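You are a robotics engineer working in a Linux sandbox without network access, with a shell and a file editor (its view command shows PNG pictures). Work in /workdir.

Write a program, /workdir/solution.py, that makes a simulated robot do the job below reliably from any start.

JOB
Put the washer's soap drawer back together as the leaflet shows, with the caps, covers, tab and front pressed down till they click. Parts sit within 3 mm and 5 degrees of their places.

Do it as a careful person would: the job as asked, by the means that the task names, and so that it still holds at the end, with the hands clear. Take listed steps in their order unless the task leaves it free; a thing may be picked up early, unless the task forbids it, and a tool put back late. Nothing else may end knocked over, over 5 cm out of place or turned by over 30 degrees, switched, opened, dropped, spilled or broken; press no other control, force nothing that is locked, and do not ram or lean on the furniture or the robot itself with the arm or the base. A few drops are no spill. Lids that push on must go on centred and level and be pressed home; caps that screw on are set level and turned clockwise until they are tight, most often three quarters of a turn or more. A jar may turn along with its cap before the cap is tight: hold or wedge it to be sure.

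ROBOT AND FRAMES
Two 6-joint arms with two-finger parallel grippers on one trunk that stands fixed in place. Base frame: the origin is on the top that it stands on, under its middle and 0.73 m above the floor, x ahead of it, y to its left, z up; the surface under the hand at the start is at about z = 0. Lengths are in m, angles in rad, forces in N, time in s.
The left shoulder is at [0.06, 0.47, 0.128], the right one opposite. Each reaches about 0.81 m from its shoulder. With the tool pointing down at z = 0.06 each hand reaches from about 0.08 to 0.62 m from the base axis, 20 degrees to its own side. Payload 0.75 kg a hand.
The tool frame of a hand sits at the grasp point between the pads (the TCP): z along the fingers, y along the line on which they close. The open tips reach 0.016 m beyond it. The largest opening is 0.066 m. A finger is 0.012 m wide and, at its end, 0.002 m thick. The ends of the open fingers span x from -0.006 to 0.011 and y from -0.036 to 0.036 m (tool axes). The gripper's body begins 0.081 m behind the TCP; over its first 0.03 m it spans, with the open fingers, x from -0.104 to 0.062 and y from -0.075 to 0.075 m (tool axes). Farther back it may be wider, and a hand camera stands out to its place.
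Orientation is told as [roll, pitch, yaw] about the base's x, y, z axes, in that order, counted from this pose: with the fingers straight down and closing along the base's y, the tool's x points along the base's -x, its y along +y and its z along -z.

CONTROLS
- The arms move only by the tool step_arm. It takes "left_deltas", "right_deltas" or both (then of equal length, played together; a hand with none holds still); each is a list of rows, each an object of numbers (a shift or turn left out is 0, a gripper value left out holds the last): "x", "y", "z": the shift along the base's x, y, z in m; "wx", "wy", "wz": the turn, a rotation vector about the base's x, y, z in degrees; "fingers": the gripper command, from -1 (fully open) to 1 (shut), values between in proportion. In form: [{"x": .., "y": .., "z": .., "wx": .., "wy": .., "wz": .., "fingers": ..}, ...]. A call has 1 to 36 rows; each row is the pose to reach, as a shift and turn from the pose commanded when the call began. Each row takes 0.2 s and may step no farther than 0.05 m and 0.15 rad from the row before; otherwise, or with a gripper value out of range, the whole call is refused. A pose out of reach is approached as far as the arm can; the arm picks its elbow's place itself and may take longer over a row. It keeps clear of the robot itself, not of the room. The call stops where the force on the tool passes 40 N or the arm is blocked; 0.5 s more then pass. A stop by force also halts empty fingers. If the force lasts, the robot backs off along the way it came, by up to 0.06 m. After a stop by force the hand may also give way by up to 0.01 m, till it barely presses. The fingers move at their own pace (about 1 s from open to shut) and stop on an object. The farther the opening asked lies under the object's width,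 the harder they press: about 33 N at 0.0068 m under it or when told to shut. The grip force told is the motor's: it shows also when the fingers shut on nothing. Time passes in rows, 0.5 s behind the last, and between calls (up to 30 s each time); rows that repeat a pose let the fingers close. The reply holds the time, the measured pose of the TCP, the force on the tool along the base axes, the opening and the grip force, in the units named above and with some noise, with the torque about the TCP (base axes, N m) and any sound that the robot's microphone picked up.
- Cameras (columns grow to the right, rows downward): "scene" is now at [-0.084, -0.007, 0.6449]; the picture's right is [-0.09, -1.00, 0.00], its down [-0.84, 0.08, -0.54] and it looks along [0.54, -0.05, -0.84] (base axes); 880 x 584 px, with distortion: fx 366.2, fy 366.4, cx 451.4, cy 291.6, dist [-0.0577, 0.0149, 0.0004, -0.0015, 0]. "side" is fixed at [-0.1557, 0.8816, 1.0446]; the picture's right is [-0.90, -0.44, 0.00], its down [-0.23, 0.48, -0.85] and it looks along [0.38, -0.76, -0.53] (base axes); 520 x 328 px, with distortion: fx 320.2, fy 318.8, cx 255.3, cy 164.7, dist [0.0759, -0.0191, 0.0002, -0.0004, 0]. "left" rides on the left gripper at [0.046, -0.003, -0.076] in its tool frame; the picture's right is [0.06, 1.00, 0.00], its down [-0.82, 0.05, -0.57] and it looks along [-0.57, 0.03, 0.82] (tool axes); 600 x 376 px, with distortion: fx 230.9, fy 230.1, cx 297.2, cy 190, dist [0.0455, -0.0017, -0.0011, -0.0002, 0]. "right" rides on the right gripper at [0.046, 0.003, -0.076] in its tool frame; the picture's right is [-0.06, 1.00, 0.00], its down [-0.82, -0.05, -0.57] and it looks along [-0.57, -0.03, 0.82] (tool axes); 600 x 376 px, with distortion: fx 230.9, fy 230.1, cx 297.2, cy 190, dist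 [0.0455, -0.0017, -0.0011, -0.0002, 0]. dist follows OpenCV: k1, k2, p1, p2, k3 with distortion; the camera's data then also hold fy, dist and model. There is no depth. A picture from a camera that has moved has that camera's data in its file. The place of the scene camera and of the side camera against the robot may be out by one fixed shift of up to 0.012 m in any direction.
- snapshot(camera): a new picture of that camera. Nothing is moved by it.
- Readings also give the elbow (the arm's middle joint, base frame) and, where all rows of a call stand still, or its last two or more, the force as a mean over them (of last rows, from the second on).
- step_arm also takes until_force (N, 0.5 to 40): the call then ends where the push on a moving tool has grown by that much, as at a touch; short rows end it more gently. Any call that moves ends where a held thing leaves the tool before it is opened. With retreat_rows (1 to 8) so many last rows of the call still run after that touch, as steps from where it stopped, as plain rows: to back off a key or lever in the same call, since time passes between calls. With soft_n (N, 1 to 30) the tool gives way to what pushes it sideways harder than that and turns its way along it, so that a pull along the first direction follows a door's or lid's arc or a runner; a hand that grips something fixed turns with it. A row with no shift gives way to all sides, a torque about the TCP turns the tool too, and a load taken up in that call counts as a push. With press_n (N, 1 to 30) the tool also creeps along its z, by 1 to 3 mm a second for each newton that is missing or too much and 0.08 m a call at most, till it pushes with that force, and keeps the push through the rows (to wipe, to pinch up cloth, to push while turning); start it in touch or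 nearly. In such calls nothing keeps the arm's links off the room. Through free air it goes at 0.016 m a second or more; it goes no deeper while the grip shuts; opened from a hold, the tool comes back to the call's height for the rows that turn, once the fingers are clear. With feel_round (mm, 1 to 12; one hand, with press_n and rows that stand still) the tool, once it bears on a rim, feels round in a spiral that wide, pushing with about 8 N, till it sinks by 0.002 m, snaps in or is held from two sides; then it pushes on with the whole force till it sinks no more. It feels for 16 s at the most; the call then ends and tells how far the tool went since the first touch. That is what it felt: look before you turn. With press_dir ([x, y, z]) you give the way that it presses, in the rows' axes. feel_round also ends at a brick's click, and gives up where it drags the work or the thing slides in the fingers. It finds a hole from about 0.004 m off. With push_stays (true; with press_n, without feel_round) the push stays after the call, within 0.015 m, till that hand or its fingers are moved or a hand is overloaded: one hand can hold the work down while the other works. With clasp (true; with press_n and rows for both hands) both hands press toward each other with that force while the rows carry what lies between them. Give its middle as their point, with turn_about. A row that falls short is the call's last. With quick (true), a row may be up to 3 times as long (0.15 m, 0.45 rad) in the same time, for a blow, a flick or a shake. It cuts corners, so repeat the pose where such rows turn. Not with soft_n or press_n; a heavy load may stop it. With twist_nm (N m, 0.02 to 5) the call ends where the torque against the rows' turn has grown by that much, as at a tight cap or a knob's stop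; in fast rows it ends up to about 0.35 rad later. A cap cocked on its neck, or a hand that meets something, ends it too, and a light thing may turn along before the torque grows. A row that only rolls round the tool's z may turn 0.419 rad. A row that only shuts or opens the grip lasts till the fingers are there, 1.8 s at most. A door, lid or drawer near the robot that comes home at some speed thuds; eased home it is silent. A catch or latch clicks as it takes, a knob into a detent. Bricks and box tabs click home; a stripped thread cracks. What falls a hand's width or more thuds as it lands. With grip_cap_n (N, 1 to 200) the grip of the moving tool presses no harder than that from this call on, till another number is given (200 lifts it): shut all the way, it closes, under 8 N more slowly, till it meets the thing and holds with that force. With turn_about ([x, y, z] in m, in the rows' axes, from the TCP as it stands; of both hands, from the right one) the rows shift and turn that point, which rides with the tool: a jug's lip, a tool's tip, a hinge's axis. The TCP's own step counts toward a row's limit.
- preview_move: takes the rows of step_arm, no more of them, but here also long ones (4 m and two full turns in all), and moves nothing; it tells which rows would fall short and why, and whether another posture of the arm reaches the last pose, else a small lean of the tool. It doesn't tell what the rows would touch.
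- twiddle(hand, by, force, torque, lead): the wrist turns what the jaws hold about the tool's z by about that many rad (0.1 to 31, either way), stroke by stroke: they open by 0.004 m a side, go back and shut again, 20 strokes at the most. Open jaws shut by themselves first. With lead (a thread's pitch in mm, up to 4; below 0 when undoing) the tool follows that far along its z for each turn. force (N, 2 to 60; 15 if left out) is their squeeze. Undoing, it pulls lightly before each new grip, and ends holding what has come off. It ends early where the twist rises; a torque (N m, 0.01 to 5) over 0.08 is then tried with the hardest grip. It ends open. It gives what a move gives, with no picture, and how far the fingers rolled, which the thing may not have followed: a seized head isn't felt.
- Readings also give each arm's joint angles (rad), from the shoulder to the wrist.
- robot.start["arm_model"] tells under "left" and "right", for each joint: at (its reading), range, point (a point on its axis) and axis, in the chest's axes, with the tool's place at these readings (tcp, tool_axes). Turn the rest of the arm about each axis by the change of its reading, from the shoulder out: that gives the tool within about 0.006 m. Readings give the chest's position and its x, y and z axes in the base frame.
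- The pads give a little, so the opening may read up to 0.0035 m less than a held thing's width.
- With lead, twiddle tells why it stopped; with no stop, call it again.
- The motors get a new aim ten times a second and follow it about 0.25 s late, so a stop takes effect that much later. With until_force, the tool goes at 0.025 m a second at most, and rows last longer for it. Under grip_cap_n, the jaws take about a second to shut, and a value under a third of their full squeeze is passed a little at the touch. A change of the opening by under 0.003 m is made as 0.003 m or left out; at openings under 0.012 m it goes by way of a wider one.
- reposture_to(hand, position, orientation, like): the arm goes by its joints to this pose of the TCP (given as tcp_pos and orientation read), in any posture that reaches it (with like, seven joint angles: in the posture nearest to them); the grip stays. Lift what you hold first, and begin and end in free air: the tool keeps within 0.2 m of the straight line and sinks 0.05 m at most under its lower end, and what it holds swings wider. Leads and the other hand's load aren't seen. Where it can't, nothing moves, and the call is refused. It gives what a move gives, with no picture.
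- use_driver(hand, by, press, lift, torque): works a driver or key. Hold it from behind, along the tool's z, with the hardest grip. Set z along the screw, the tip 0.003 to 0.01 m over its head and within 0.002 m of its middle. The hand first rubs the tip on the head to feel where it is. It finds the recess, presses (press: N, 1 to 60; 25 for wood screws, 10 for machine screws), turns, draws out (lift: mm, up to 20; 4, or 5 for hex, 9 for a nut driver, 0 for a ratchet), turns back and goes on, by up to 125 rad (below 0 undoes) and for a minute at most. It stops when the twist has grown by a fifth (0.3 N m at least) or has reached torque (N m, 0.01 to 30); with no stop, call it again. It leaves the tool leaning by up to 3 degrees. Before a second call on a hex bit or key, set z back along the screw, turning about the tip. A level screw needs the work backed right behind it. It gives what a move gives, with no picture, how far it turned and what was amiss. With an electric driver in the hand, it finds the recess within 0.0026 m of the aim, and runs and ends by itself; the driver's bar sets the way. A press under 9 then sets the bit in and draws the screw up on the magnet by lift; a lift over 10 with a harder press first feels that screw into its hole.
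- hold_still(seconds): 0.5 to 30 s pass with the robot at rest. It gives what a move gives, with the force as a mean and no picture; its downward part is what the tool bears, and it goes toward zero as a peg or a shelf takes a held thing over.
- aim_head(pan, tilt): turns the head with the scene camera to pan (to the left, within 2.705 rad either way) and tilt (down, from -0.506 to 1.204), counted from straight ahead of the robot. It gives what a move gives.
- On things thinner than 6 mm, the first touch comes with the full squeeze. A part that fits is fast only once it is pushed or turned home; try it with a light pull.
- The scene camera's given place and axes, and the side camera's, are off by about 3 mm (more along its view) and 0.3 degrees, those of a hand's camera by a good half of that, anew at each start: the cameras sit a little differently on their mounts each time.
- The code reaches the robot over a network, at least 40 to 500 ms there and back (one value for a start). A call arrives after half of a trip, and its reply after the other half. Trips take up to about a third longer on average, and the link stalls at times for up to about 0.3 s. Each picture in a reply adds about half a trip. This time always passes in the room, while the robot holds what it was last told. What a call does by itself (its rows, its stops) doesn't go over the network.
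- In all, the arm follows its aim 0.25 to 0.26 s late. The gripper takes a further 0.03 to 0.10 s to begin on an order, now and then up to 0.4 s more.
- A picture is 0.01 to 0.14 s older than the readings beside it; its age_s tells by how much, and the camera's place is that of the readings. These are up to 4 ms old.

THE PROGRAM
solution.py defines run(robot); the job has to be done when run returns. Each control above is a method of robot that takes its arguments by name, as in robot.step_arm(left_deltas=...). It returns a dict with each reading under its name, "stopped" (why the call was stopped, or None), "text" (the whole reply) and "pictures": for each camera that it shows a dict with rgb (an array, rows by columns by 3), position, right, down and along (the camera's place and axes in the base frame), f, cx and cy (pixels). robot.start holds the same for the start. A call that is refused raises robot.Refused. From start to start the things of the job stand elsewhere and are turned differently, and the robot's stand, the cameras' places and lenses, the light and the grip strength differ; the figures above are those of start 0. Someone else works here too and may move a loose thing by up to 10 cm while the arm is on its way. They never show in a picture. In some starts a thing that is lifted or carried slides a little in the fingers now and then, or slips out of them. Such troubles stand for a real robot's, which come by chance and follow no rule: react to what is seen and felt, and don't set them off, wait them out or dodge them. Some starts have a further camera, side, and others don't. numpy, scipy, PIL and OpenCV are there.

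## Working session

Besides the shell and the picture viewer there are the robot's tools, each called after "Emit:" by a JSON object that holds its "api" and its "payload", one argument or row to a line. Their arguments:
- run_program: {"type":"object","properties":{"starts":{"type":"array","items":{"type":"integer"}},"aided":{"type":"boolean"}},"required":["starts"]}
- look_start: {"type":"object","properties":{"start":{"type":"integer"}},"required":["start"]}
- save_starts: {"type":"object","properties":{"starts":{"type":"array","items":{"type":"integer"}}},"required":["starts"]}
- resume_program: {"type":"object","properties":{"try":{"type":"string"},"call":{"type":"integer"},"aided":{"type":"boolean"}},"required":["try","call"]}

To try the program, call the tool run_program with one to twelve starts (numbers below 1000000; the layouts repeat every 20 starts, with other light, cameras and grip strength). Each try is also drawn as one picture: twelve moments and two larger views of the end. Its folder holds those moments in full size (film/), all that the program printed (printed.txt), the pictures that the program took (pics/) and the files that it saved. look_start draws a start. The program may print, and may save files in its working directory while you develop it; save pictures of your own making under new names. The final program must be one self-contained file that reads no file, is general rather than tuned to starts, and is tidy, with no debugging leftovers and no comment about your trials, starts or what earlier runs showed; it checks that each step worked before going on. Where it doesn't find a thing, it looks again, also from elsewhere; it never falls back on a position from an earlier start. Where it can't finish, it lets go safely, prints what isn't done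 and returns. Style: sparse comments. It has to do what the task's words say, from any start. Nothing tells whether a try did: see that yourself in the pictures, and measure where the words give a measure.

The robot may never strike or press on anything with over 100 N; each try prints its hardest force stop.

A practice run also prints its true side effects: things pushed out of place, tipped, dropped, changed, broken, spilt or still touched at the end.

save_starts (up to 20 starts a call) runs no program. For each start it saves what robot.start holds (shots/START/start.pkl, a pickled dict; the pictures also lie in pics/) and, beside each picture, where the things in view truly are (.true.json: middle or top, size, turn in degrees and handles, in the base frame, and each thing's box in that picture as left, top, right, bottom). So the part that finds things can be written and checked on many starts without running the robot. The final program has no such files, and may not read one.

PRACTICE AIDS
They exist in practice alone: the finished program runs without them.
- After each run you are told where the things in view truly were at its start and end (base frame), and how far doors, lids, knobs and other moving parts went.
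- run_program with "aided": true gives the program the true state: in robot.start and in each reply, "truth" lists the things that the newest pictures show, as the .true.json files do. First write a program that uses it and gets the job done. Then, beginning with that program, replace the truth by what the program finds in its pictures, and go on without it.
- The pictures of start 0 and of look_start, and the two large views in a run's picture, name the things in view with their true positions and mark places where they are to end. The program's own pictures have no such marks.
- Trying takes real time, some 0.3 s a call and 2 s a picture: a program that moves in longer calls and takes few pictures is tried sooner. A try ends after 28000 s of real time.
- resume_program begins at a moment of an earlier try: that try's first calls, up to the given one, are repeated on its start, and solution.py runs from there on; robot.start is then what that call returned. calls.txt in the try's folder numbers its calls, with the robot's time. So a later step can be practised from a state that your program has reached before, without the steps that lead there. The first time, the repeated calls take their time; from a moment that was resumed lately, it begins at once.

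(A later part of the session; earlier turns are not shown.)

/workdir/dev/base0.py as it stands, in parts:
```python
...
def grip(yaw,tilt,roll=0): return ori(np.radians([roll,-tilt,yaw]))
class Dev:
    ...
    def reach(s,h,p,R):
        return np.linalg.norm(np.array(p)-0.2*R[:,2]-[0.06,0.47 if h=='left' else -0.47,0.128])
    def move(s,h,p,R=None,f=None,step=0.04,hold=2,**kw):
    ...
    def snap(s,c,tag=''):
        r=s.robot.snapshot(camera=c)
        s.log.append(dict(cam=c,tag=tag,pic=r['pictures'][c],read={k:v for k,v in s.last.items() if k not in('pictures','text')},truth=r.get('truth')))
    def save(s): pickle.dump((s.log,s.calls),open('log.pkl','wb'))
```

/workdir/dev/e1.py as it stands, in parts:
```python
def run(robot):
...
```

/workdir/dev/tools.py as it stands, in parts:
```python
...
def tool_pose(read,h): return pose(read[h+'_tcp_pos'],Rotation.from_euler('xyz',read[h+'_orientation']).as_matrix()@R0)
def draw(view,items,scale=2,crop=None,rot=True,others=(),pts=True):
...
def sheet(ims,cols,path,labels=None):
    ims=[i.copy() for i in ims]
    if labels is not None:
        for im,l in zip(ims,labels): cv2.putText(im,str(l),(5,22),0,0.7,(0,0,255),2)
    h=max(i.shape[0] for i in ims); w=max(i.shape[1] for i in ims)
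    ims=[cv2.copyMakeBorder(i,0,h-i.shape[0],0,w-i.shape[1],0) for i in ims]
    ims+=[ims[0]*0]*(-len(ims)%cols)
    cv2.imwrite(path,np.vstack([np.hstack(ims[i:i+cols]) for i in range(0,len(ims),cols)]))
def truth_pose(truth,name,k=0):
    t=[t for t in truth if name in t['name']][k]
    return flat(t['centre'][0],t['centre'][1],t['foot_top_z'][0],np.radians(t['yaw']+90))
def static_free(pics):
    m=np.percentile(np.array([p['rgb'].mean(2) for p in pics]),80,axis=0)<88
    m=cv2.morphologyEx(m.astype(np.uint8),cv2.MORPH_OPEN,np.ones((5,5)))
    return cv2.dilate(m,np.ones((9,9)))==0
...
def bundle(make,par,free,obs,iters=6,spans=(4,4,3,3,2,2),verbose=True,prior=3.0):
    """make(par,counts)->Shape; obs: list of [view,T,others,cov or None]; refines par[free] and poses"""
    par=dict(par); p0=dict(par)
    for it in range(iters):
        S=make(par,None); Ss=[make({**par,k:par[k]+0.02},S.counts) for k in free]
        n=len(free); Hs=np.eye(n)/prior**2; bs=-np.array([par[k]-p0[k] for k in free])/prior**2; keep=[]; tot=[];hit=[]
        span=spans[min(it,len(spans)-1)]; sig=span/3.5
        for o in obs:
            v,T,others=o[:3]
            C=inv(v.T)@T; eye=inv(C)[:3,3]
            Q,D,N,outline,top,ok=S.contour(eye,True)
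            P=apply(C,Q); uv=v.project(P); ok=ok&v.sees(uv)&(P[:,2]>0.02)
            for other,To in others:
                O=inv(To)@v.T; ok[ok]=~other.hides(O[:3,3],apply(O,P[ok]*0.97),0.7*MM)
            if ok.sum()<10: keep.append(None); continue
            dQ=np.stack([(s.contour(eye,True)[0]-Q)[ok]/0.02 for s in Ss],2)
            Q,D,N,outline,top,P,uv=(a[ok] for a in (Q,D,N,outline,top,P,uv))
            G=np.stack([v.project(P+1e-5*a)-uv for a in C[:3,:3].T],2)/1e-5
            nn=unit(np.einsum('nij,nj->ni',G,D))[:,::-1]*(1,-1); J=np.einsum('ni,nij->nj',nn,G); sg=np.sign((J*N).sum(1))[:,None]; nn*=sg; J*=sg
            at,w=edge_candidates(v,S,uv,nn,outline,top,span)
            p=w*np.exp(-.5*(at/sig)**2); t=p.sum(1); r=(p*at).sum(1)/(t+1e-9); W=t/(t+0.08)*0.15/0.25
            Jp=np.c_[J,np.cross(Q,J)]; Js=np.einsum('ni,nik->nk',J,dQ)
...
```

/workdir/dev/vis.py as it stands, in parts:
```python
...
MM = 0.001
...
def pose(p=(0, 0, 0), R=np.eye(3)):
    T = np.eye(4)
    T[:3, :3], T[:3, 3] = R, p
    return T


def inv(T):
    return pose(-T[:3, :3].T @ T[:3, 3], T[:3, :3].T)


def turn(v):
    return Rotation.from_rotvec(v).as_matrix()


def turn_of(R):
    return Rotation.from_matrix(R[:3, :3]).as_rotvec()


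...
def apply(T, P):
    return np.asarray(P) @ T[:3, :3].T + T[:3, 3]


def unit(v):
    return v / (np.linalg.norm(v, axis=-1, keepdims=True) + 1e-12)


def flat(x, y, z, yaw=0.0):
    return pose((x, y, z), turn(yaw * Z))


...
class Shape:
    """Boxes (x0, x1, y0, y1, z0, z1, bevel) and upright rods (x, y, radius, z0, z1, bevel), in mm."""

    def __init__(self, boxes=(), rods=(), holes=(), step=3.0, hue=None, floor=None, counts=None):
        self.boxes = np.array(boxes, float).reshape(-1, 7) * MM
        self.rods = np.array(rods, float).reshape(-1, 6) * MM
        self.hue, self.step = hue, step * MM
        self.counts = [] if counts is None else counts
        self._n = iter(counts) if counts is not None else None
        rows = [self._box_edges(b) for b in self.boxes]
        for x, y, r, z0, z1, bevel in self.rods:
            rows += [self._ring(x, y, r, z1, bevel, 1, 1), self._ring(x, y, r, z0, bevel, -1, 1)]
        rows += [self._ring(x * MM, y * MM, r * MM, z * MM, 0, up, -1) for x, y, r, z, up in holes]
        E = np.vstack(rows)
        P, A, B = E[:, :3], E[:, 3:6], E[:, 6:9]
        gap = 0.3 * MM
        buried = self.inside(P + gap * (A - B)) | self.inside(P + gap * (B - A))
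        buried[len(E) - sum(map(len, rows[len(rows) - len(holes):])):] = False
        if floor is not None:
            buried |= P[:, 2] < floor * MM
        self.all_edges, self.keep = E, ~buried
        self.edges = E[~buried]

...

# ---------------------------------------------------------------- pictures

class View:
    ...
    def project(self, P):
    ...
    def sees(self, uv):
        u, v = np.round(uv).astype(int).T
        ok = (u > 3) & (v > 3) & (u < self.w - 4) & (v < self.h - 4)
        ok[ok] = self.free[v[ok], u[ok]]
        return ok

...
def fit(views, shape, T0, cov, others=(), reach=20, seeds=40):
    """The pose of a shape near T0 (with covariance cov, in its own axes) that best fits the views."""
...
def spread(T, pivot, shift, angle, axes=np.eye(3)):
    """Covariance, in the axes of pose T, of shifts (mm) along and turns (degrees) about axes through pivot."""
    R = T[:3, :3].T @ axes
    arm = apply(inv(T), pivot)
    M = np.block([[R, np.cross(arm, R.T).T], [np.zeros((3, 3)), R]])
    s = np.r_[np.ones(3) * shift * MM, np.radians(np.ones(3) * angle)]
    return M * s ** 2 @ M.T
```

```bash
cd /workdir/dev; python3 - <<'EOF'
s=open('vis.py').read()
s=s.replace("hue=None, floor=None, counts=None):","hue=None, floor=None, corners=(), counts=None):")
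s=s.replace("""        self.all_edges, self.keep""","""        for x, y, r in corners:
            buried |= np.hypot(P[:, 0] - x * MM, P[:, 1] - y * MM) < r * MM
        self.all_edges, self.keep""")
s=s.replace('''# ---------------------------------------------------------------- pictures''','''def tube(x0, x1, y0, y1, z0, z1, wall, bevel=0.0):
    return [(x0, x0 + wall, y0, y1, z0, z1, bevel), (x1 - wall, x1, y0, y1, z0, z1, bevel),
            (x0, x1, y0, y0 + wall, z0, z1, bevel), (x0, x1, y1 - wall, y1, z0, z1, bevel)]


# ---------------------------------------------------------------- pictures''')
open('vis.py','w').write(s)
EOF
cat > m_tub.py <<'EOF'
from tools import *
P=dict(x0=-102,x1=116,w=2.5,wd=2.5,d=30.25,xb=-1,xs=29,zd=58,zc=58,b=0.5,bd=0.3,pbx=-28.4,psx=2,psy=-60.5,pr=4.5,pz=39.2,
  s0=55.5,s1=83,sy=11.8,sz=56,sw=3,kx=-114,ky0=42,ky1=67.7,kz=46.5,kw=2,gl=59,gr=80,gap=5,gt=2.5,gd=5,gz=53,st=-3,stz=28,std=4,stt=2.5)
def tub(p,counts=None):
    globals().update({'_'+k:v for k,v in p.items()})
    B=tube(_x0,_x1,-92,92,0,58,_w,_b)+[(_x0+1,_x1-1,s*_d-_wd/2,s*_d+_wd/2,0,_zd,_bd) for s in(-1,1)]
    B+=[(_xb-_wd/2,_xb+_wd/2,-_d,_d,0,_zc,_bd),(_xs-_wd/2,_xs+_wd/2,-91,-_d,0,_zc,_bd),(_x0+1,_x1-1,-91,91,0,2.5,0)]
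    B+=tube(_s0,_s1,-_sy,_sy,0,_sz,_sw)
    for s in(-1,1):
        a,b=sorted((s*_ky0,s*_ky1)); B+=tube(_kx,_x0+_kw-0.2,a,b,0,_kz,_kw)
    for g,s in((_gl,1),(_gr,-1)):
        for e in(-1,1):
            xa,xb=sorted((g+e*_gap/2,g+e*(_gap/2+_gt)))
            for ya,yb in((_d,_d+_wd/2+_gd),(92-_w-_gd,91)):
                a,b=sorted((s*ya,s*yb)); B.append((xa,xb,a,b,0,_gz,0.3))
    for ya,yb in((_d,_d+_wd/2+_std),(92-_w-_std,91)): B.append((_st-_stt/2,_st+_stt/2,ya,yb,0,_stz,0.3))
    return Shape(B,[(_pbx,0,_pr,0,_pz,0.5),(_psx,_psy,_pr,0,_pz,0.5)],step=2.5,floor=12,corners=[(x,y,6) for x in(-102,116) for y in(-92,92)],counts=counts)
if __name__=='__main__':
    S=tub(P); obs=[]
    for run in('003_start3','002_start2'):
        L=pickle.load(open(f'/workdir/runs/{run}/log.pkl','rb'))
        if run[:3]=='002':
            L=[dict(cam=c,pic=r['pictures'][c],truth=r['truth']) for c,r in L if c=='right']
        else: L=L[0]
        fr={h:static_free([l['pic'] for l in L if l['cam']==h]) for h in('left','right') if any(l['cam']==h for l in L)}
        for l in L:
            if l['cam']=='scene' or not any('tub' in t['name'] for t in l['truth']): continue
            v=View(l['pic']); v.free=fr[l['cam']]; T0=truth_pose(l['truth'],'tub')
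            if np.linalg.norm(v.T[:3,3]-T0[:3,3])>0.26: continue
            F=fit([v],S,T0,spread(T0,apply(v.T,[0,0,0.09]),8,3),reach=35,seeds=80)
            if F.count>200 and F.share>0.6: obs.append([v,F.T,[]])
    print(len(obs))
    free=[k for k in P if k not in('x1',)]
    for _ in range(2): P=bundle(tub,P,free,obs,iters=8,spans=(5,4,4,3,3,2,2,2))
    pickle.dump(P,open('tub_par.pkl','wb'))
    S=tub(P)
    sheet([draw(o[0],[(S,o[1])],1.5) for o in (obs[7],obs[8],obs[11],obs[3])],2,'/workdir/v/a.png')
EOF
python3 m_tub.py
```

```text
28
rms 0.275 hit 0.9 x0=-103.93(0.10), w=3.09(0.08), wd=2.85(0.07), d=30.14(0.03), xb=-1.49(0.07), xs=28.46(0.08), zd=57.23(0.16), zc=57.07(0.16), b=1.75(0.32), bd=0.12(0.14), pbx=-29.77(0.11), psx=0.39(0.10), psy=-60.61(0.08), pr=4.31(0.03), pz=39.87(0.18), s0=53.58(0.08), s1=82.44(0.10), sy=11.48(0.02), sz=54.19(0.15), sw=3.02(0.04), kx=-115.76(0.13), ky0=41.56(0.05), ky1=68.44(0.07), kz=45.74(0.18), kw=1.93(0.05), gl=57.89(0.09), gr=80.94(0.09), gap=5.55(0.08), gt=2.65(0.06), gd=4.77(0.04), gz=52.34(0.17), st=-3.24(0.14), stz=29.25(0.38), std=4.89(0.14), stt=2.82(0.21)
rms 0.27 hit 0.9 x0=-103.95(0.12), w=3.10(0.08), wd=2.85(0.06), d=30.14(0.03), xb=-1.52(0.10), xs=28.44(0.09), zd=57.21(0.16), zc=57.05(0.16), b=1.80(0.32), bd=0.14(0.13), pbx=-29.77(0.12), psx=0.32(0.11), psy=-60.62(0.08), pr=4.21(0.03), pz=39.97(0.18), s0=53.57(0.09), s1=82.43(0.10), sy=11.48(0.02), sz=54.16(0.15), sw=3.02(0.04), kx=-115.77(0.14), ky0=41.55(0.05), ky1=68.44(0.07), kz=45.71(0.18), kw=1.93(0.05), gl=57.83(0.09), gr=80.94(0.09), gap=5.56(0.08), gt=2.73(0.06), gd=4.77(0.04), gz=52.32(0.17), st=-3.26(0.14), stz=29.26(0.38), std=4.89(0.14), stt=2.83(0.21)
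```

View /workdir/v/a.png

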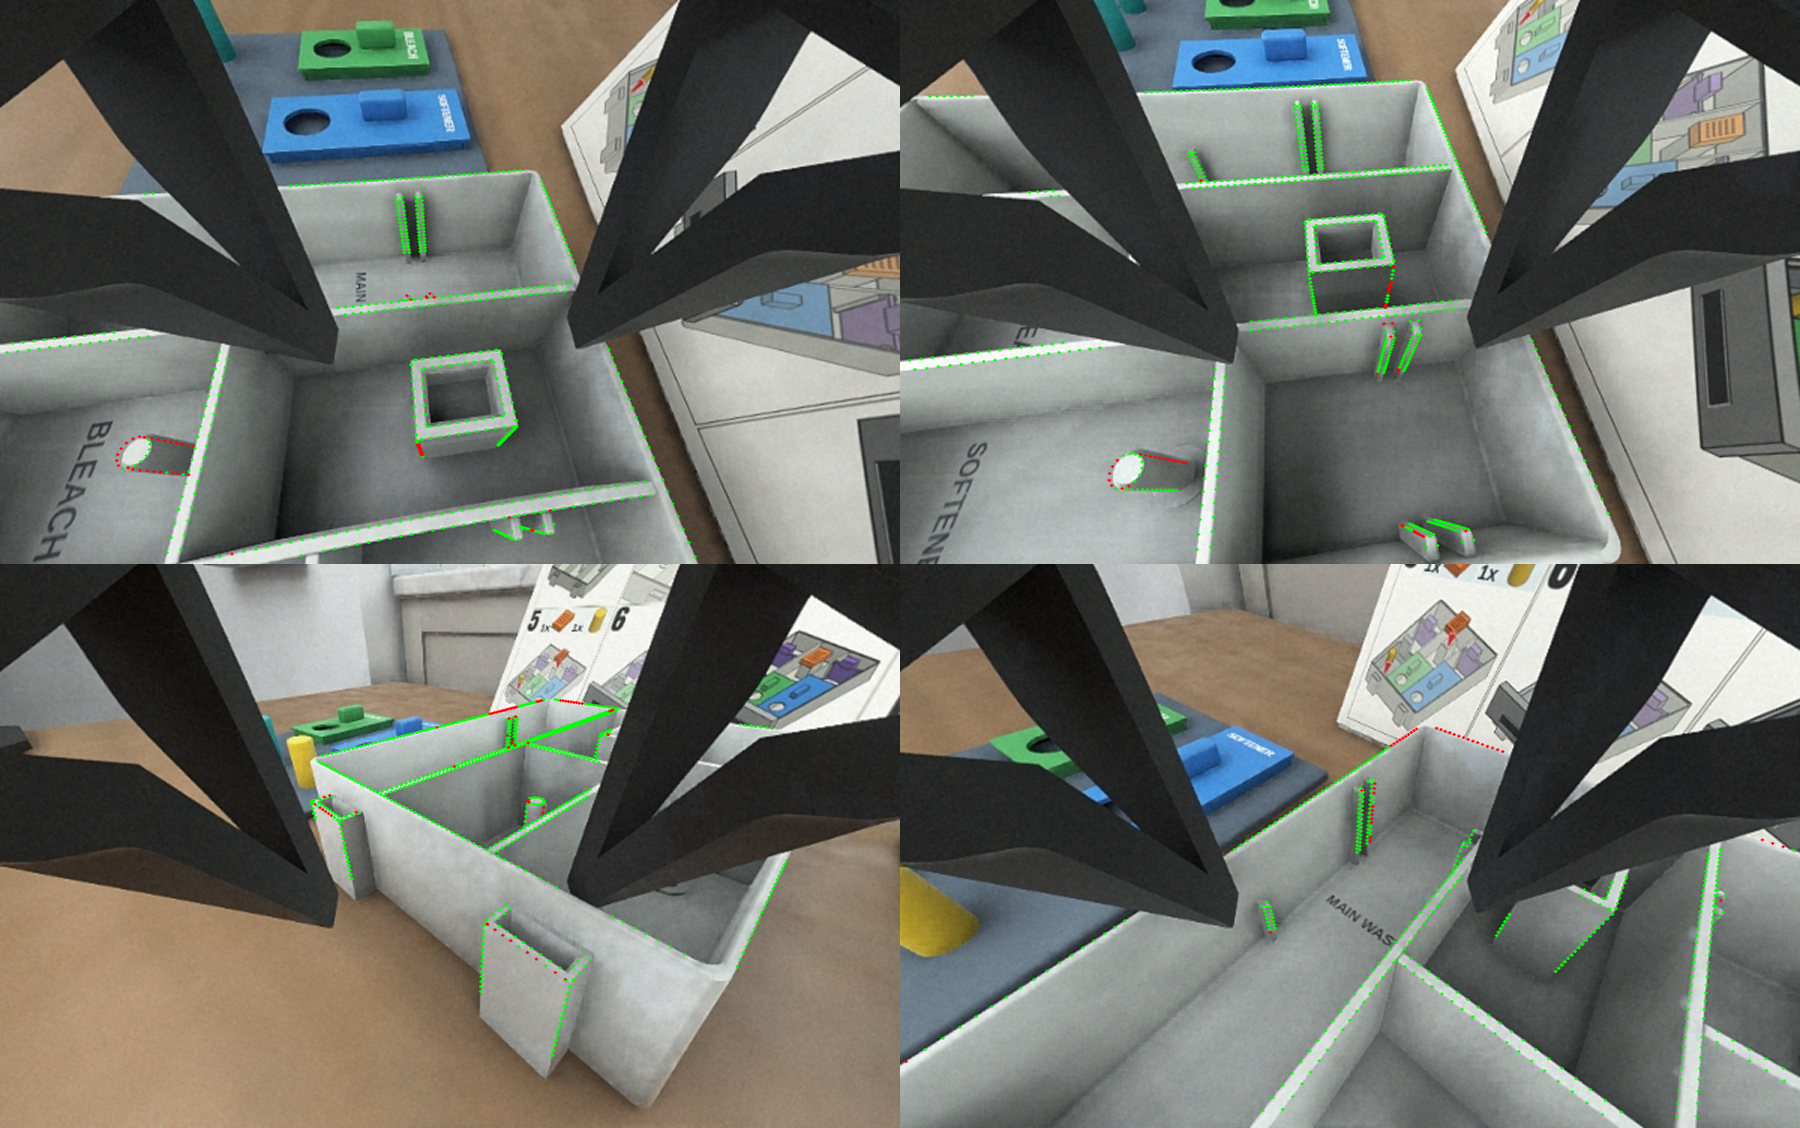

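```bash
cd /workdir
cat > dev/e2.py <<'EOF'
def run(robot):
    D=Dev(robot)
    D.move('left',[0.25,0.33,0.22],grip(0,0))
    rng=np.random.default_rng(1)
    def v(h,p,yaw,tilt,tag,roll=0,snap=True,**kw):
        if D.move(h,p,grip(yaw,tilt,roll),**kw) and snap: D.snap(h,tag)
    n=0
    while n<14:
        p=[rng.uniform(.29,.42),rng.uniform(-.13,-.02),rng.uniform(.115,.16)]; y=rng.uniform(-10,90); t=rng.uniform(-10,20); ro=rng.uniform(-10,10)
        if D.reach('right',p,grip(y,t,ro))<0.59: v('right',p,y,t,'post',ro); n+=1
    c=np.array([0.37,-0.065,0.115])
    v('right',c,0,10,'hy')
    for ax in (1,2,0):
        for i,k in enumerate([2,4,6,8,10,8,6,4,2,0,-2,-4,-2,0]):
            v('right',c+np.eye(3)[ax]*k/1000,0,10,'hy%d'%ax,snap=i in(0,2,4,6,8,11,13))
    for k in [1,2,3,2,1,0,-1,0]: v('right',c,k,10,'hyaw')
    for f in(-0.5,0,0.5,1,-1):
        v('right',c,0,10,'open',f=f,hold=7)
    D.move('right',[0.36,-0.2,0.17],grip(0,0))
    for p,y,t in [([0.36,-0.33,0.14],-80,0),([0.42,-0.38,0.135],-80,0),([0.31,-0.40,0.125],-80,0),([0.36,-0.33,0.14],-45,0),([0.36,-0.33,0.15],0,-20),([0.34,-0.265,0.125],0,-20),([0.34,-0.265,0.125],0,15),([0.35,-0.38,0.12],0,0),([0.41,-0.38,0.125],0,10),([0.44,-0.33,0.14],0,20),([0.48,-0.35,0.135],0,-15),
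                  ([0.46,-0.30,0.135],45,0),([0.48,-0.30,0.135],90,0),([0.48,-0.36,0.135],90,-10),([0.37,-0.35,0.13],90,0),([0.33,-0.25,0.13],90,0),([0.28,-0.36,0.125],90,10),([0.23,-0.36,0.12],45,0),([0.225,-0.37,0.06],20,30),([0.22,-0.27,0.07],0,30)]:
        v('right',p,y,t,'rmat')
    D.save()
EOF
cat dev/base0.py dev/e2.py > solution.py
```

```text
(no output)
```

Emit:
{"api": "run_program", "payload": {
  "starts": [3],
  "aided": true
}}

```text
start 3: the program ran to its end; ended at 186 s after 161 calls; force stops 0; side effects: none; picture: runs/004_start3/film.png
truly, at the start (base frame, m): soap drawer tub middle [0.375, -0.065, 0.029], turned -90.0 degrees; flow gate middle [0.394, -0.38, 0.044], turned -91.0 degrees; flow gate middle [0.347, -0.379, 0.044], turned -91.0 degrees; liquid soap cup middle [0.327, -0.264, 0.045], turned -91.0 degrees; long siphon cap middle [0.287, 0.238, 0.029], turned -88.0 degrees; bleach cover middle [0.4, 0.231, 0.021], turned -88.0 degrees; long siphon cap middle [0.289, 0.178, 0.029], turned -88.0 degrees; softener cover middle [0.404, 0.135, 0.021], turned -88.0 degrees; short siphon cap middle [0.292, 0.118, 0.026], turned -88.0 degrees; release tab middle [0.289, -0.379, 0.024], turned -91.0 degrees; drawer front panel middle [0.456, -0.325, 0.049], turned -91.0 degrees; small drying mat middle [0.367, 0.181, 0.004], turned -88.0 degrees; ribbed drying mat middle [0.371, -0.325, 0.012], turned -91.0 degrees; soap drawer leaflet middle [0.629, -0.081, 0.133], turned -93.0 degrees
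truly, at the end (base frame, m): soap drawer tub middle [0.375, -0.065, 0.029], turned -90.0 degrees; flow gate middle [0.394, -0.38, 0.044], turned -91.0 degrees; flow gate middle [0.347, -0.379, 0.044], turned -91.0 degrees; liquid soap cup middle [0.327, -0.264, 0.045], turned -91.0 degrees; long siphon cap middle [0.287, 0.238, 0.029], turned -88.0 degrees; bleach cover middle [0.4, 0.231, 0.021], turned -88.0 degrees; long siphon cap middle [0.289, 0.178, 0.029], turned -88.0 degrees; softener cover middle [0.404, 0.135, 0.021], turned -88.0 degrees; short siphon cap middle [0.292, 0.118, 0.026], turned -88.0 degrees; release tab middle [0.289, -0.379, 0.024], turned -91.0 degrees; drawer front panel middle [0.456, -0.325, 0.049], turned -91.0 degrees; ribbed drying mat middle [0.371, -0.325, 0.012], turned -91.0 degrees; small drying mat middle [0.367, 0.181, 0.004], turned -88.0 degrees; soap drawer leaflet middle [0.629, -0.081, 0.133], turned -93.0 degrees
673, 0.1092] [-0.008, -0.173, 0.002] [-0.7, -0.1, 0.3] 0.0654 0.0 None []
right [ 0.36 -0.2   0.17] -> [0.3576, -0.1988, 0.1643] [-0.004, 0.004, -0.005] [2.0, 3.3, 0.1] 0.0654 0.1 None []
right [ 0.36 -0.33  0.14] -> [0.3591, -0.3277, 0.1399] [-0.005, -0.018, -1.384] [2.3, 1.5, 0.3] 0.0654 0.1 None []
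right [ 0.42  -0.38   0.135] -> [0.4159, -0.3803, 0.1345] [-0.004, -0.012, -1.398] [-2.2, -0.7, -1.2] 0.0654 0.1 None []
right [ 0.31  -0.4    0.125] -> [0.3115, -0.4025, 0.1279] [-0.005, -0.014, -1.394] [3.7, 0.6, -0.5] 0.0654 0.1 None []
right [ 0.36 -0.33  0.14] -> [0.3577, -0.3345, 0.1415] [-0.002, -0.005, -0.796] [-2.0, -1.2, -0.6] 0.0654 0.0 None []
right [ 0.36 -0.33  0.15] -> [0.3566, -0.3307, 0.1515] [0.005, 0.352, -0.005] [-3.6, 0.0, 0.0] 0.0654 0.0 None []
right [ 0.34  -0.265  0.125] -> [0.3401, -0.267, 0.128] [0.011, 0.347, 0.0] [-0.9, 0.3, 0.3] 0.0654 0.1 None []
right [ 0.34  -0.265  0.125] -> [0.3397, -0.2671, 0.1243] [-0.003, -0.255, 0.005] [2.4, 1.8, -0.3] 0.0654 0.1 None []
right [ 0.35 -0.38  0.12] -> [0.3464, -0.3822, 0.1206] [0.014, 0.005, -0.005] [-1.3, 0.3, -0.1] 0.0654 0.0 None []
right [ 0.41  -0.38   0.125] -> [0.4033, -0.3793, 0.1247] [0.016, -0.166, 0.004] [-2.1, -0.4, -0.6] 0.0654 0.0 None []
right [ 0.44 -0.33  0.14] -> [0.434, -0.3341, 0.1391] [0.01, -0.335, 0.005] [-1.9, -2.4, -1.0] 0.0654 0.0 None []
right [ 0.48  -0.35   0.135] -> [0.4759, -0.3503, 0.1338] [0.009, 0.269, -0.003] [-4.9, -0.4, -1.2] 0.0654 0.1 None []
right [ 0.46  -0.3    0.135] -> [0.4598, -0.3023, 0.1277] [0.028, 0.021, 0.771] [4.0, 1.5, 0.1] 0.0654 0.0 None []
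right [ 0.48  -0.3    0.135] -> [0.4756, -0.2991, 0.134] [0.038, -0.004, 1.571] [-2.9, -1.4, -1.0] 0.0654 0.1 None []
right [ 0.48  -0.36   0.135] -> [0.4798, -0.3567, 0.1281] [0.049, 0.164, 1.572] [4.1, 1.8, 0.3] 0.0654 0.1 None []
right [ 0.37 -0.35  0.13] -> [0.3694, -0.3533, 0.1319] [0.038, 0.0, 1.571] [2.4, 1.5, 0.6] 0.0654 0.0 None []
right [ 0.33 -0.25  0.13] -> [0.3246, -0.2551, 0.132] [0.031, 0.004, 1.574] [-0.6, -1.3, 0.4] 0.0654 0.1 None []
right [ 0.28  -0.36   0.125] -> [0.2774, -0.3586, 0.128] [0.033, -0.178, 1.569] [2.1, 1.1, 0.0] 0.0654 0.1 None []
right [ 0.23 -0.36  0.12] -> [0.2295, -0.3607, 0.1247] [0.021, -0.002, 0.787] [1.3, 0.9, 0.6] 0.0654 0.0 None []
right [ 0.225 -0.37   0.06 ] -> [0.2235, -0.3715, 0.0647] [0.014, -0.527, 0.352] [0.3, 1.0, 1.4] 0.0654 0.0 None []
right [ 0.22 -0.27  0.07] -> [0.2179, -0.2776, 0.0722] [0.0, -0.529, 0.007] [-0.3, -2.4, 0.7] 0.0654 0.0 None []
```

```bash
cd /workdir/dev; cat > kin.py <<'EOF'
from tools import *
class Kin:
    def __init__(s,model,chest):
        k=[0,1,3,4,5,6]
        s.at=np.array(model['at'])[k]; s.axis=unit(np.array(model['axis'],float)[k]); s.point=np.array(model['point'])[k]+chest
        u,_,vt=np.linalg.svd(np.array(model['tool_axes']).T); s.T0=pose(np.array(model['tcp'])+chest,u@vt)
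    def fk(s,q):
        T=np.eye(4); ax=[];pt=[]
        for a,p,d in zip(s.axis,s.point,q-s.at):
            ax.append(T[:3,:3]@a); pt.append(apply(T,p)); R=turn(a*d); T=T@pose(p-R@p,R)
        T=T@s.T0; ax=np.array(ax); pt=np.array(pt)
        return T,np.vstack([np.cross(ax,T[:3,3]-pt).T,ax.T]),ax,pt
    def ik(s,T,q):
        q=q.copy()
        for _ in range(30):
            F,J=s.fk(q)[:2]; e=np.r_[T[:3,3]-F[:3,3],turn_of(T[:3,:3]@F[:3,:3].T)]
            q+=np.linalg.solve(J.T@J+1e-8*np.eye(6),J.T@e)
            if abs(e).max()<1e-7: break
        return q
EOF
python3 - <<'EOF'
s=open('m_tub.py').read()
s=s.replace("""    return Shape(B,""","""    S=Shape(B,""").replace("""counts=counts)
if""","""counts=counts)
    for E in(S.edges,S.all_edges):
        out=(abs(E[:,1])>0.0919)&(abs(E[:,7])>.5)|((E[:,0]>_x1/1e3-1e-4)|(abs(E[:,0]-_x0/1e3)<1e-4)&(E[:,2]>0.057))&(abs(E[:,6])>.5)
        E[out,9]=_bo/1e3
    return S
if""")
s=s.replace("P=dict(x0=-102,x1=116,w=2.5,wd=2.5,d=30.25,xb=-1,xs=29,zd=58,zc=58,b=0.5,bd=0.3,pbx=-28.4,psx=2,psy=-60.5,pr=4.5,pz=39.2,","P=dict(x0=-104,x1=116,w=3,wd=3,d=30.17,xb=-1.5,xs=28.5,zd=58,zc=58,b=0.0,bo=1.5,bd=0.0,pbx=-29,psx=1,psy=-60.33,pr=3.8,pz=40,")
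s=s.replace("s0=55.5,s1=83,sy=11.8,sz=56,sw=3,kx=-114,ky0=42,ky1=67.7,kz=46.5,kw=2,gl=59,gr=80,gap=5,gt=2.5,gd=5,gz=53,st=-3,stz=28,std=4,stt=2.5","s0=53.5,s1=82.5,sy=11.5,sz=55,sw=3,kx=-116,ky0=41.5,ky1=68.5,kz=46.5,kw=2,gl=58,gr=81,gap=5.5,gt=2.7,gd=5,gz=53,st=-3.2,stz=30,std=5,stt=3")
s=s.replace("('003_start3','002_start2')","('003_start3','002_start2','004_start3')").replace("if l['cam']=='scene' or","if l['cam']=='scene' or l.get('tag','')[:2] in('hy','op') or").replace("not in('x1',)","not in('x1','b','bd')")
s=s.replace("sheet([draw(o[0],[(S,o[1])],1.5) for o in (obs[7],obs[8],obs[11],obs[3])],2,'/workdir/v/a.png')","""ims=[]
    for o in obs:
        for c in((-.029,0,.035),(0.001,-.06,.035)):
            Pc=apply(inv(o[0].T)@o[1],c); uv=o[0].project(Pc)
            if Pc[2]<0.125 and 30<uv[0]<570 and 30<uv[1]<346 and o[0].sees(uv[None])[0]:
                u,w=(599-uv[0]),(375-uv[1]); ims.append(draw(o[0],[(S,o[1])],4,(int(u)-30,int(w)-30,int(u)+30,int(w)+30)))
    sheet(ims[:18],6,'/workdir/v/a.png')""")
open('m_tub.py','w').write(s)
EOF
python3 m_tub.py
cat > t3.py <<'EOF'
from kin import *
import m_tub
S=m_tub.tub(pickle.load(open('tub_par.pkl','rb')))
log,calls=pickle.load(open('/workdir/runs/004_start3/log.pkl','rb'))
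st=pickle.load(open('/workdir/shots/3/start.pkl','rb'))
K=Kin(st['arm_model']['right'],np.array([0,0,0.128]))
free=static_free([l['pic'] for l in log if l['tag']!='open'])
k=[0,1,3,4,5,6]
np.set_printoptions(precision=1,suppress=True,linewidth=200)
byt={r['t']:(p,R) for h,p,R,r in calls}
out=[]
for l in log:
    if l['tag'] in('rmat','open'): continue
    v=View(l['pic']); v.free=free; T0=flat(.375,-.065,0); tcp=tool_pose(l['read'],'right')
    F=fit([v],S,T0,spread(T0,tcp[:3,3],8,3),reach=35,seeds=80)
    true=T0@inv(F.T)@tcp; q=np.array(l['read']['right_joint angles'])[k]
    qr=K.ik(tcp,q); qt=K.ik(true,q); qc=K.ik(pose(*byt[l['read']['t']]),q)
    out.append((l['tag'],qr,qt,qc))
    print(l['tag'],F.count,(true[:3,3]-tcp[:3,3])*1000,np.degrees(turn_of(true@inv(tcp))),'true-read',(qt-qr)*1000,'cmd-read',(qc-qr)*1000,'q',np.degrees(qr).astype(int))
pickle.dump(out,open('arm3.pkl','wb'))
EOF
python3 t3.py
```

```text
40
rms 0.293 hit 0.87 x0=-104.09(0.07), w=2.59(0.04), wd=2.80(0.02), d=30.23(0.02), xb=-1.42(0.07), xs=28.63(0.07), zd=57.83(0.04), zc=57.60(0.06), bo=0.15(0.11), pbx=-29.76(0.09), psx=0.33(0.07), psy=-60.69(0.06), pr=4.26(0.03), pz=40.56(0.10), s0=53.80(0.07), s1=82.77(0.08), sy=11.50(0.02), sz=54.79(0.06), sw=3.03(0.04), kx=-116.09(0.09), ky0=41.69(0.04), ky1=68.61(0.06), kz=46.31(0.07), kw=1.92(0.04), gl=58.18(0.07), gr=81.30(0.07), gap=5.64(0.07), gt=2.61(0.05), gd=4.96(0.03), gz=52.86(0.08), st=-3.21(0.10), stz=29.86(0.31), std=5.07(0.12), stt=2.81(0.15)
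rms 0.292 hit 0.87 x0=-104.09(0.07), w=2.59(0.04), wd=2.80(0.02), d=30.23(0.02), xb=-1.42(0.07), xs=28.63(0.07), zd=57.83(0.04), zc=57.59(0.06), bo=0.15(0.11), pbx=-29.79(0.09), psx=0.33(0.07), psy=-60.67(0.06), pr=4.28(0.03), pz=40.52(0.10), s0=53.81(0.07), s1=82.78(0.08), sy=11.50(0.02), sz=54.78(0.06), sw=3.03(0.04), kx=-116.08(0.09), ky0=41.68(0.04), ky1=68.61(0.06), kz=46.31(0.07), kw=1.92(0.04), gl=58.17(0.07), gr=81.30(0.07), gap=5.64(0.07), gt=2.63(0.05), gd=4.96(0.03), gz=52.86(0.08), st=-3.20(0.10), stz=29.85(0.31), std=5.07(0.12), stt=2.80(0.15)
post 741 [ 1.8  4.9 -4.1] [-1.6 -3.6 -2.9] true-read [ 26.8  17.5 -15.6 -65.8  -9.4  79.9] cmd-read [ 10.    1.3  -9.5 -19.1 -13.   -2. ] q [ 56  38  52   0  89 -27]
post 796 [ 3.5  4.7 -1.1] [-0.8 -3.5 -2.2] true-read [ 24.5  12.7  -7.1 -67.5 -13.8  78.3] cmd-read [ -5.8 -13.9 -11.8   2.7  11.9   3. ] q [ 53  27  70 -10  76  61]
post 919 [ 2.4  4.  -4.7] [-1.9 -3.8 -2.8] true-read [ 26.   15.9 -12.4 -65.4 -10.6  78. ] cmd-read [  7.8   9.2 -22.7 -13.3   6.3   1.1] q [56 36 55  1 95 21]
post 1101 [ 2.6  3.3 -4.8] [-1.6 -2.7 -2.1] true-read [ 27.9  11.9  -2.5 -67.9 -20.   80. ] cmd-read [  0.7  -6.4 -10.5  -7.3   5.2  13. ] q [52 12 90  6 68 31]
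post 813 [ 1.5  3.9 -6.8] [-2.7 -2.7 -3.3] true-read [ 27.   14.2 -10.3 -67.3 -13.6  78.8] cmd-read [ -1.5  20.2 -47.4  -4.   23.2   2.6] q [45 42 42 11 94 29]
post 964 [ 1.7  2.6 -6.2] [-2.6 -2.3 -2.2] true-read [ 28.8  11.5  -3.7 -65.6 -17.5  79.3] cmd-read [  3.8 -18.4  -0.3 -15.6 -11.    5.2] q [ 44  19  82  12  75 -25]
post 1184 [ 3.1  5.3 -2.3] [-0.4 -3.1 -1.8] true-read [ 25.6  14.1  -5.9 -68.4 -17.4  79. ] cmd-read [  0.5  11.5 -20.4   1.9   4.6   8.5] q [61 14 89 -5 65 66]
post 1177 [ 2.7  3.2 -4.9] [-1.9 -2.7 -2.4] true-read [ 27.   10.9  -1.9 -65.8 -19.8  78. ] cmd-read [  2.8  11.  -19.6 -12.4  -2.1   2.5] q [48 19 77  5 77  6]
post 828 [ 2.   4.  -5.7] [-2.1 -3.6 -3. ] true-read [ 26.7  15.8 -12.  -64.9 -11.1  79.9] cmd-read [  7.8   1.4  -8.2 -16.4  -6.2  -1.4] q [ 57  33  57   6  95 -10]
post 969 [ 1.7  3.4 -4.7] [-1.5 -2.1 -1.9] true-read [ 28.9  11.8  -2.5 -65.9 -19.3  80. ] cmd-read [  2.8 -19.3  13.2 -20.7 -25.5   9.8] q [ 50   6  97   8  62 -28]
post 987 [ 2.6  4.7 -2.9] [-0.9 -2.3 -1.7] true-read [ 26.9  13.7  -4.8 -64.8 -17.9  78.8] cmd-read [ 12.1  -8.3   1.1 -25.9 -10.   30.8] q [ 52   6 100   0  58  -9]
post 984 [ 2.2  3.9 -4. ] [-1.5 -4.  -2.9] true-read [ 26.8  10.8  -2.8 -64.5 -17.   81.1] cmd-read [ 11.2  -5.1   2.5 -24.1 -18.1   1.1] q [ 58  30  61  -1  94 -27]
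post 760 [ 2.7  4.6 -2.4] [-1.2 -2.9 -2.2] true-read [ 26.2  12.5  -6.5 -69.8 -14.9  80.4] cmd-read [ -3.3 -14.7 -12.4  -3.7   8.5   9. ] q [49 25 74 -3 69 56]
post 844 [ 2.7  5.3 -0.6] [-0.5 -3.7 -2.7] true-read [ 24.5  14.3 -11.4 -67.2 -12.1  76.9] cmd-read [  3.3  13.4 -36.7  -8.5  18.   -1.3] q [ 56  37  52 -12  85  43]
hy 715 [ 3.3  4.9 -1.8] [-0.8 -3.5 -2. ] true-read [ 24.4  14.   -9.3 -67.1 -12.7  76.8] cmd-read [ -1.6 -11.3 -14.5   2.3   4.3  10.9] q [55 28 72 -8 74 57]
hy1 716 [ 3.3  4.7 -1.8] [-0.8 -3.5 -2. ] true-read [ 24.1  13.8  -8.8 -66.4 -12.6  76.8] cmd-read [  0.8  -4.  -25.5   2.4   8.1  10.7] q [55 28 72 -8 74 57]
hy1 750 [ 3.3  5.1 -1.9] [-0.8 -3.5 -2.1] true-read [ 24.6  14.9 -10.2 -66.9 -12.2  77. ] cmd-read [  4.8   7.3 -22.3   2.4   5.6   9.8] q [55 28 71 -8 74 57]
hy1 756 [ 3.4  5.1 -1.8] [-0.8 -3.5 -2.1] true-read [ 24.2  14.8 -10.5 -66.8 -12.5  76.3] cmd-read [  4.   10.1 -23.4   1.3   5.4   9.6] q [56 29 70 -8 75 57]
hy1 748 [ 3.3  4.9 -1.9] [-0.8 -3.5 -2.1] true-read [ 24.   14.1  -9.  -66.6 -13.5  76.5] cmd-read [-0.9 -2.2 -9.4  1.   4.   6. ] q [56 29 70 -8 74 57]
hy1 745 [ 3.4  5.  -1.7] [-0.8 -3.5 -2.1] true-read [ 24.5  14.7 -10.8 -67.5 -11.7  77.1] cmd-read [ -4.8 -15.2  -6.8   0.4   2.9   4.9] q [56 29 71 -8 74 57]
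hy1 718 [ 3.5  5.1 -2. ] [-0.9 -3.5 -2. ] true-read [ 24.4  15.4 -10.8 -67.  -12.2  76.9] cmd-read [ -5.6 -18.3  -7.    1.6   4.6  -0.6] q [55 28 73 -8 73 57]
hy1 717 [ 3.5  5.1 -2. ] [-0.9 -3.5 -2. ] true-read [ 24.5  15.2 -10.3 -67.4 -12.7  77. ] cmd-read [ -0.9  -6.1 -24.8   1.5  10.6   1.3] q [55 28 73 -8 73 57]
hy2 712 [ 3.4  5.  -1.6] [-0.9 -3.5 -2. ] true-read [ 24.4  14.5 -10.5 -67.  -11.8  76.4] cmd-read [ -0.7  -6.7 -26.8   1.6  13.2   1. ] q [55 28 73 -8 74 57]
hy2 719 [ 3.6  5.1 -1.9] [-0.9 -3.5 -2. ] true-read [ 24.5  15.2 -10.8 -67.3 -12.5  76.8] cmd-read [ -0.6  -7.9 -28.    0.6  13.4  -0.8] q [55 28 72 -8 74 57]
hy2 712 [ 3.5  4.9 -1.9] [-0.8 -3.5 -2.1] true-read [ 24.2  14.4  -9.2 -66.6 -13.4  76.8] cmd-read [ -0.6 -10.2 -27.5   1.8  13.5  -1.4] q [55 28 72 -8 75 57]
hy2 724 [ 3.4  4.7 -1.6] [-0.8 -3.5 -2.1] true-read [ 24.   13.4  -8.5 -66.6 -13.3  76.6] cmd-read [ -0.8  -5.4 -19.5   1.6  11.6   0.2] q [55 28 72 -8 74 57]
hy2 724 [ 3.4  5.1 -1.9] [-0.8 -3.4 -2.1] true-read [ 24.4  15.1 -10.4 -66.8 -12.4  76.8] cmd-read [ -1.3  -2.  -12.4   1.7   9.8   1.1] q [55 28 72 -8 74 57]
hy2 712 [ 3.5  4.9 -2. ] [-0.8 -3.4 -2. ] true-read [ 24.   14.7  -9.4 -66.8 -13.2  76.8] cmd-read [ -1.2   2.2 -15.4   0.4  10.5   3.7] q [55 28 73 -8 73 57]
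hy2 716 [ 3.5  4.9 -1.9] [-0.8 -3.4 -2. ] true-read [ 24.   14.6  -9.9 -66.3 -12.4  75.9] cmd-read [ -1.5  -1.  -23.6   1.7   9.3   1.5] q [55 28 73 -8 73 57]
hy0 718 [ 3.3  4.9 -1.9] [-0.8 -3.4 -2. ] true-read [ 24.3  14.2  -9.1 -66.8 -12.9  76.5] cmd-read [ -4.6   3.9 -30.9   1.9  13.4  -2. ] q [55 28 73 -8 73 57]
hy0 712 [ 3.5  5.1 -1.7] [-0.8 -3.4 -2.1] true-read [ 24.4  14.6 -10.  -67.2 -12.8  76.9] cmd-read [ -6.3  12.2 -29.4   2.7  13.   -5.5] q [55 28 72 -8 74 57]
hy0 710 [ 3.4  4.9 -1.9] [-0.9 -3.4 -2.1] true-read [ 24.3  14.9 -10.3 -66.6 -12.1  76.5] cmd-read [ -5.5  12.9 -28.2   2.6  11.3  -4.3] q [55 28 71 -8 74 56]
hy0 709 [ 3.3  5.  -2. ] [-0.9 -3.4 -2.1] true-read [ 24.4  14.9  -9.9 -66.8 -12.5  76.9] cmd-read [  0.6   4.7 -15.5   3.5   8.8   2.1] q [55 28 71 -8 74 56]
hy0 707 [ 3.5  4.9 -1.7] [-0.9 -3.4 -2.1] true-read [ 24.1  14.7 -10.6 -66.8 -11.8  76.3] cmd-read [  2.7  -4.6 -11.6   1.9   7.7   4.7] q [55 28 72 -8 74 57]
hy0 716 [ 3.5  4.9 -2.1] [-0.8 -3.4 -2. ] true-read [ 24.   14.7  -9.1 -66.6 -13.5  76.8] cmd-read [  4.1 -12.8 -14.3   1.4  10.6   8.7] q [55 28 73 -8 73 57]
hy0 719 [ 3.5  4.9 -2.1] [-0.8 -3.5 -2. ] true-read [ 24.1  14.7  -9.1 -67.  -13.4  76.9] cmd-read [ -2.8  -3.7 -27.9   2.2  14.1   1. ] q [55 28 73 -8 73 57]
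hyaw 717 [ 3.5  5.1 -1.8] [-0.8 -3.5 -2. ] true-read [ 24.2  15.1 -10.8 -66.9 -12.3  76.3] cmd-read [ -3.5  -5.  -24.2   1.   10.   -2.3] q [55 28 73 -8 73 56]
hyaw 702 [ 3.3  5.2 -1.6] [-0.8 -3.4 -2. ] true-read [ 24.4  15.1 -11.7 -66.5 -11.   76.6] cmd-read [ -3.9  -5.9 -21.9   2.6  15.7  -7.3] q [55 28 73 -8 73 55]
hyaw 702 [ 3.4  5.1 -2. ] [-0.8 -3.4 -2. ] true-read [ 24.1  15.6 -11.4 -65.9 -11.5  75.6] cmd-read [ -4.3  -7.  -19.4   1.5  10.7  -8.6] q [55 28 73 -8 73 55]
hyaw 698 [ 3.2  5.  -2. ] [-0.9 -3.5 -2. ] true-read [ 25.   14.5  -9.3 -67.5 -13.   77.5] cmd-read [ -3.   -4.4 -22.6  -0.9   7.8  11.5] q [55 28 73 -8 73 54]
hyaw 707 [ 3.3  5.  -1.6] [-0.8 -3.4 -2. ] true-read [ 24.3  14.6 -10.8 -66.4 -11.4  76.1] cmd-read [ -2.5  -3.4 -23.    0.6  11.6   9. ] q [55 28 73 -8 73 56]
hyaw 710 [ 3.5  4.7 -2. ] [-0.8 -3.4 -2. ] true-read [ 23.7  14.2  -8.9 -66.4 -13.1  75.9] cmd-read [ -2.4   0.4 -23.7  -0.2   5.2   6.3] q [55 28 73 -8 74 57]
hyaw 718 [ 3.5  5.  -1.9] [-0.8 -3.4 -2. ] true-read [ 24.1  15.  -10.3 -66.4 -12.6  76.2] cmd-read [ -1.2   1.7 -24.4  -1.7   6.7   8.4] q [55 28 73 -8 74 58]
hyaw 716 [ 3.3  5.2 -1.9] [-0.8 -3.5 -2. ] true-read [ 24.7  14.9 -10.1 -67.  -12.7  77.2] cmd-read [ -1.5   0.2 -22.1   1.9   9.7  -7.1] q [55 28 73 -8 73 58]
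```

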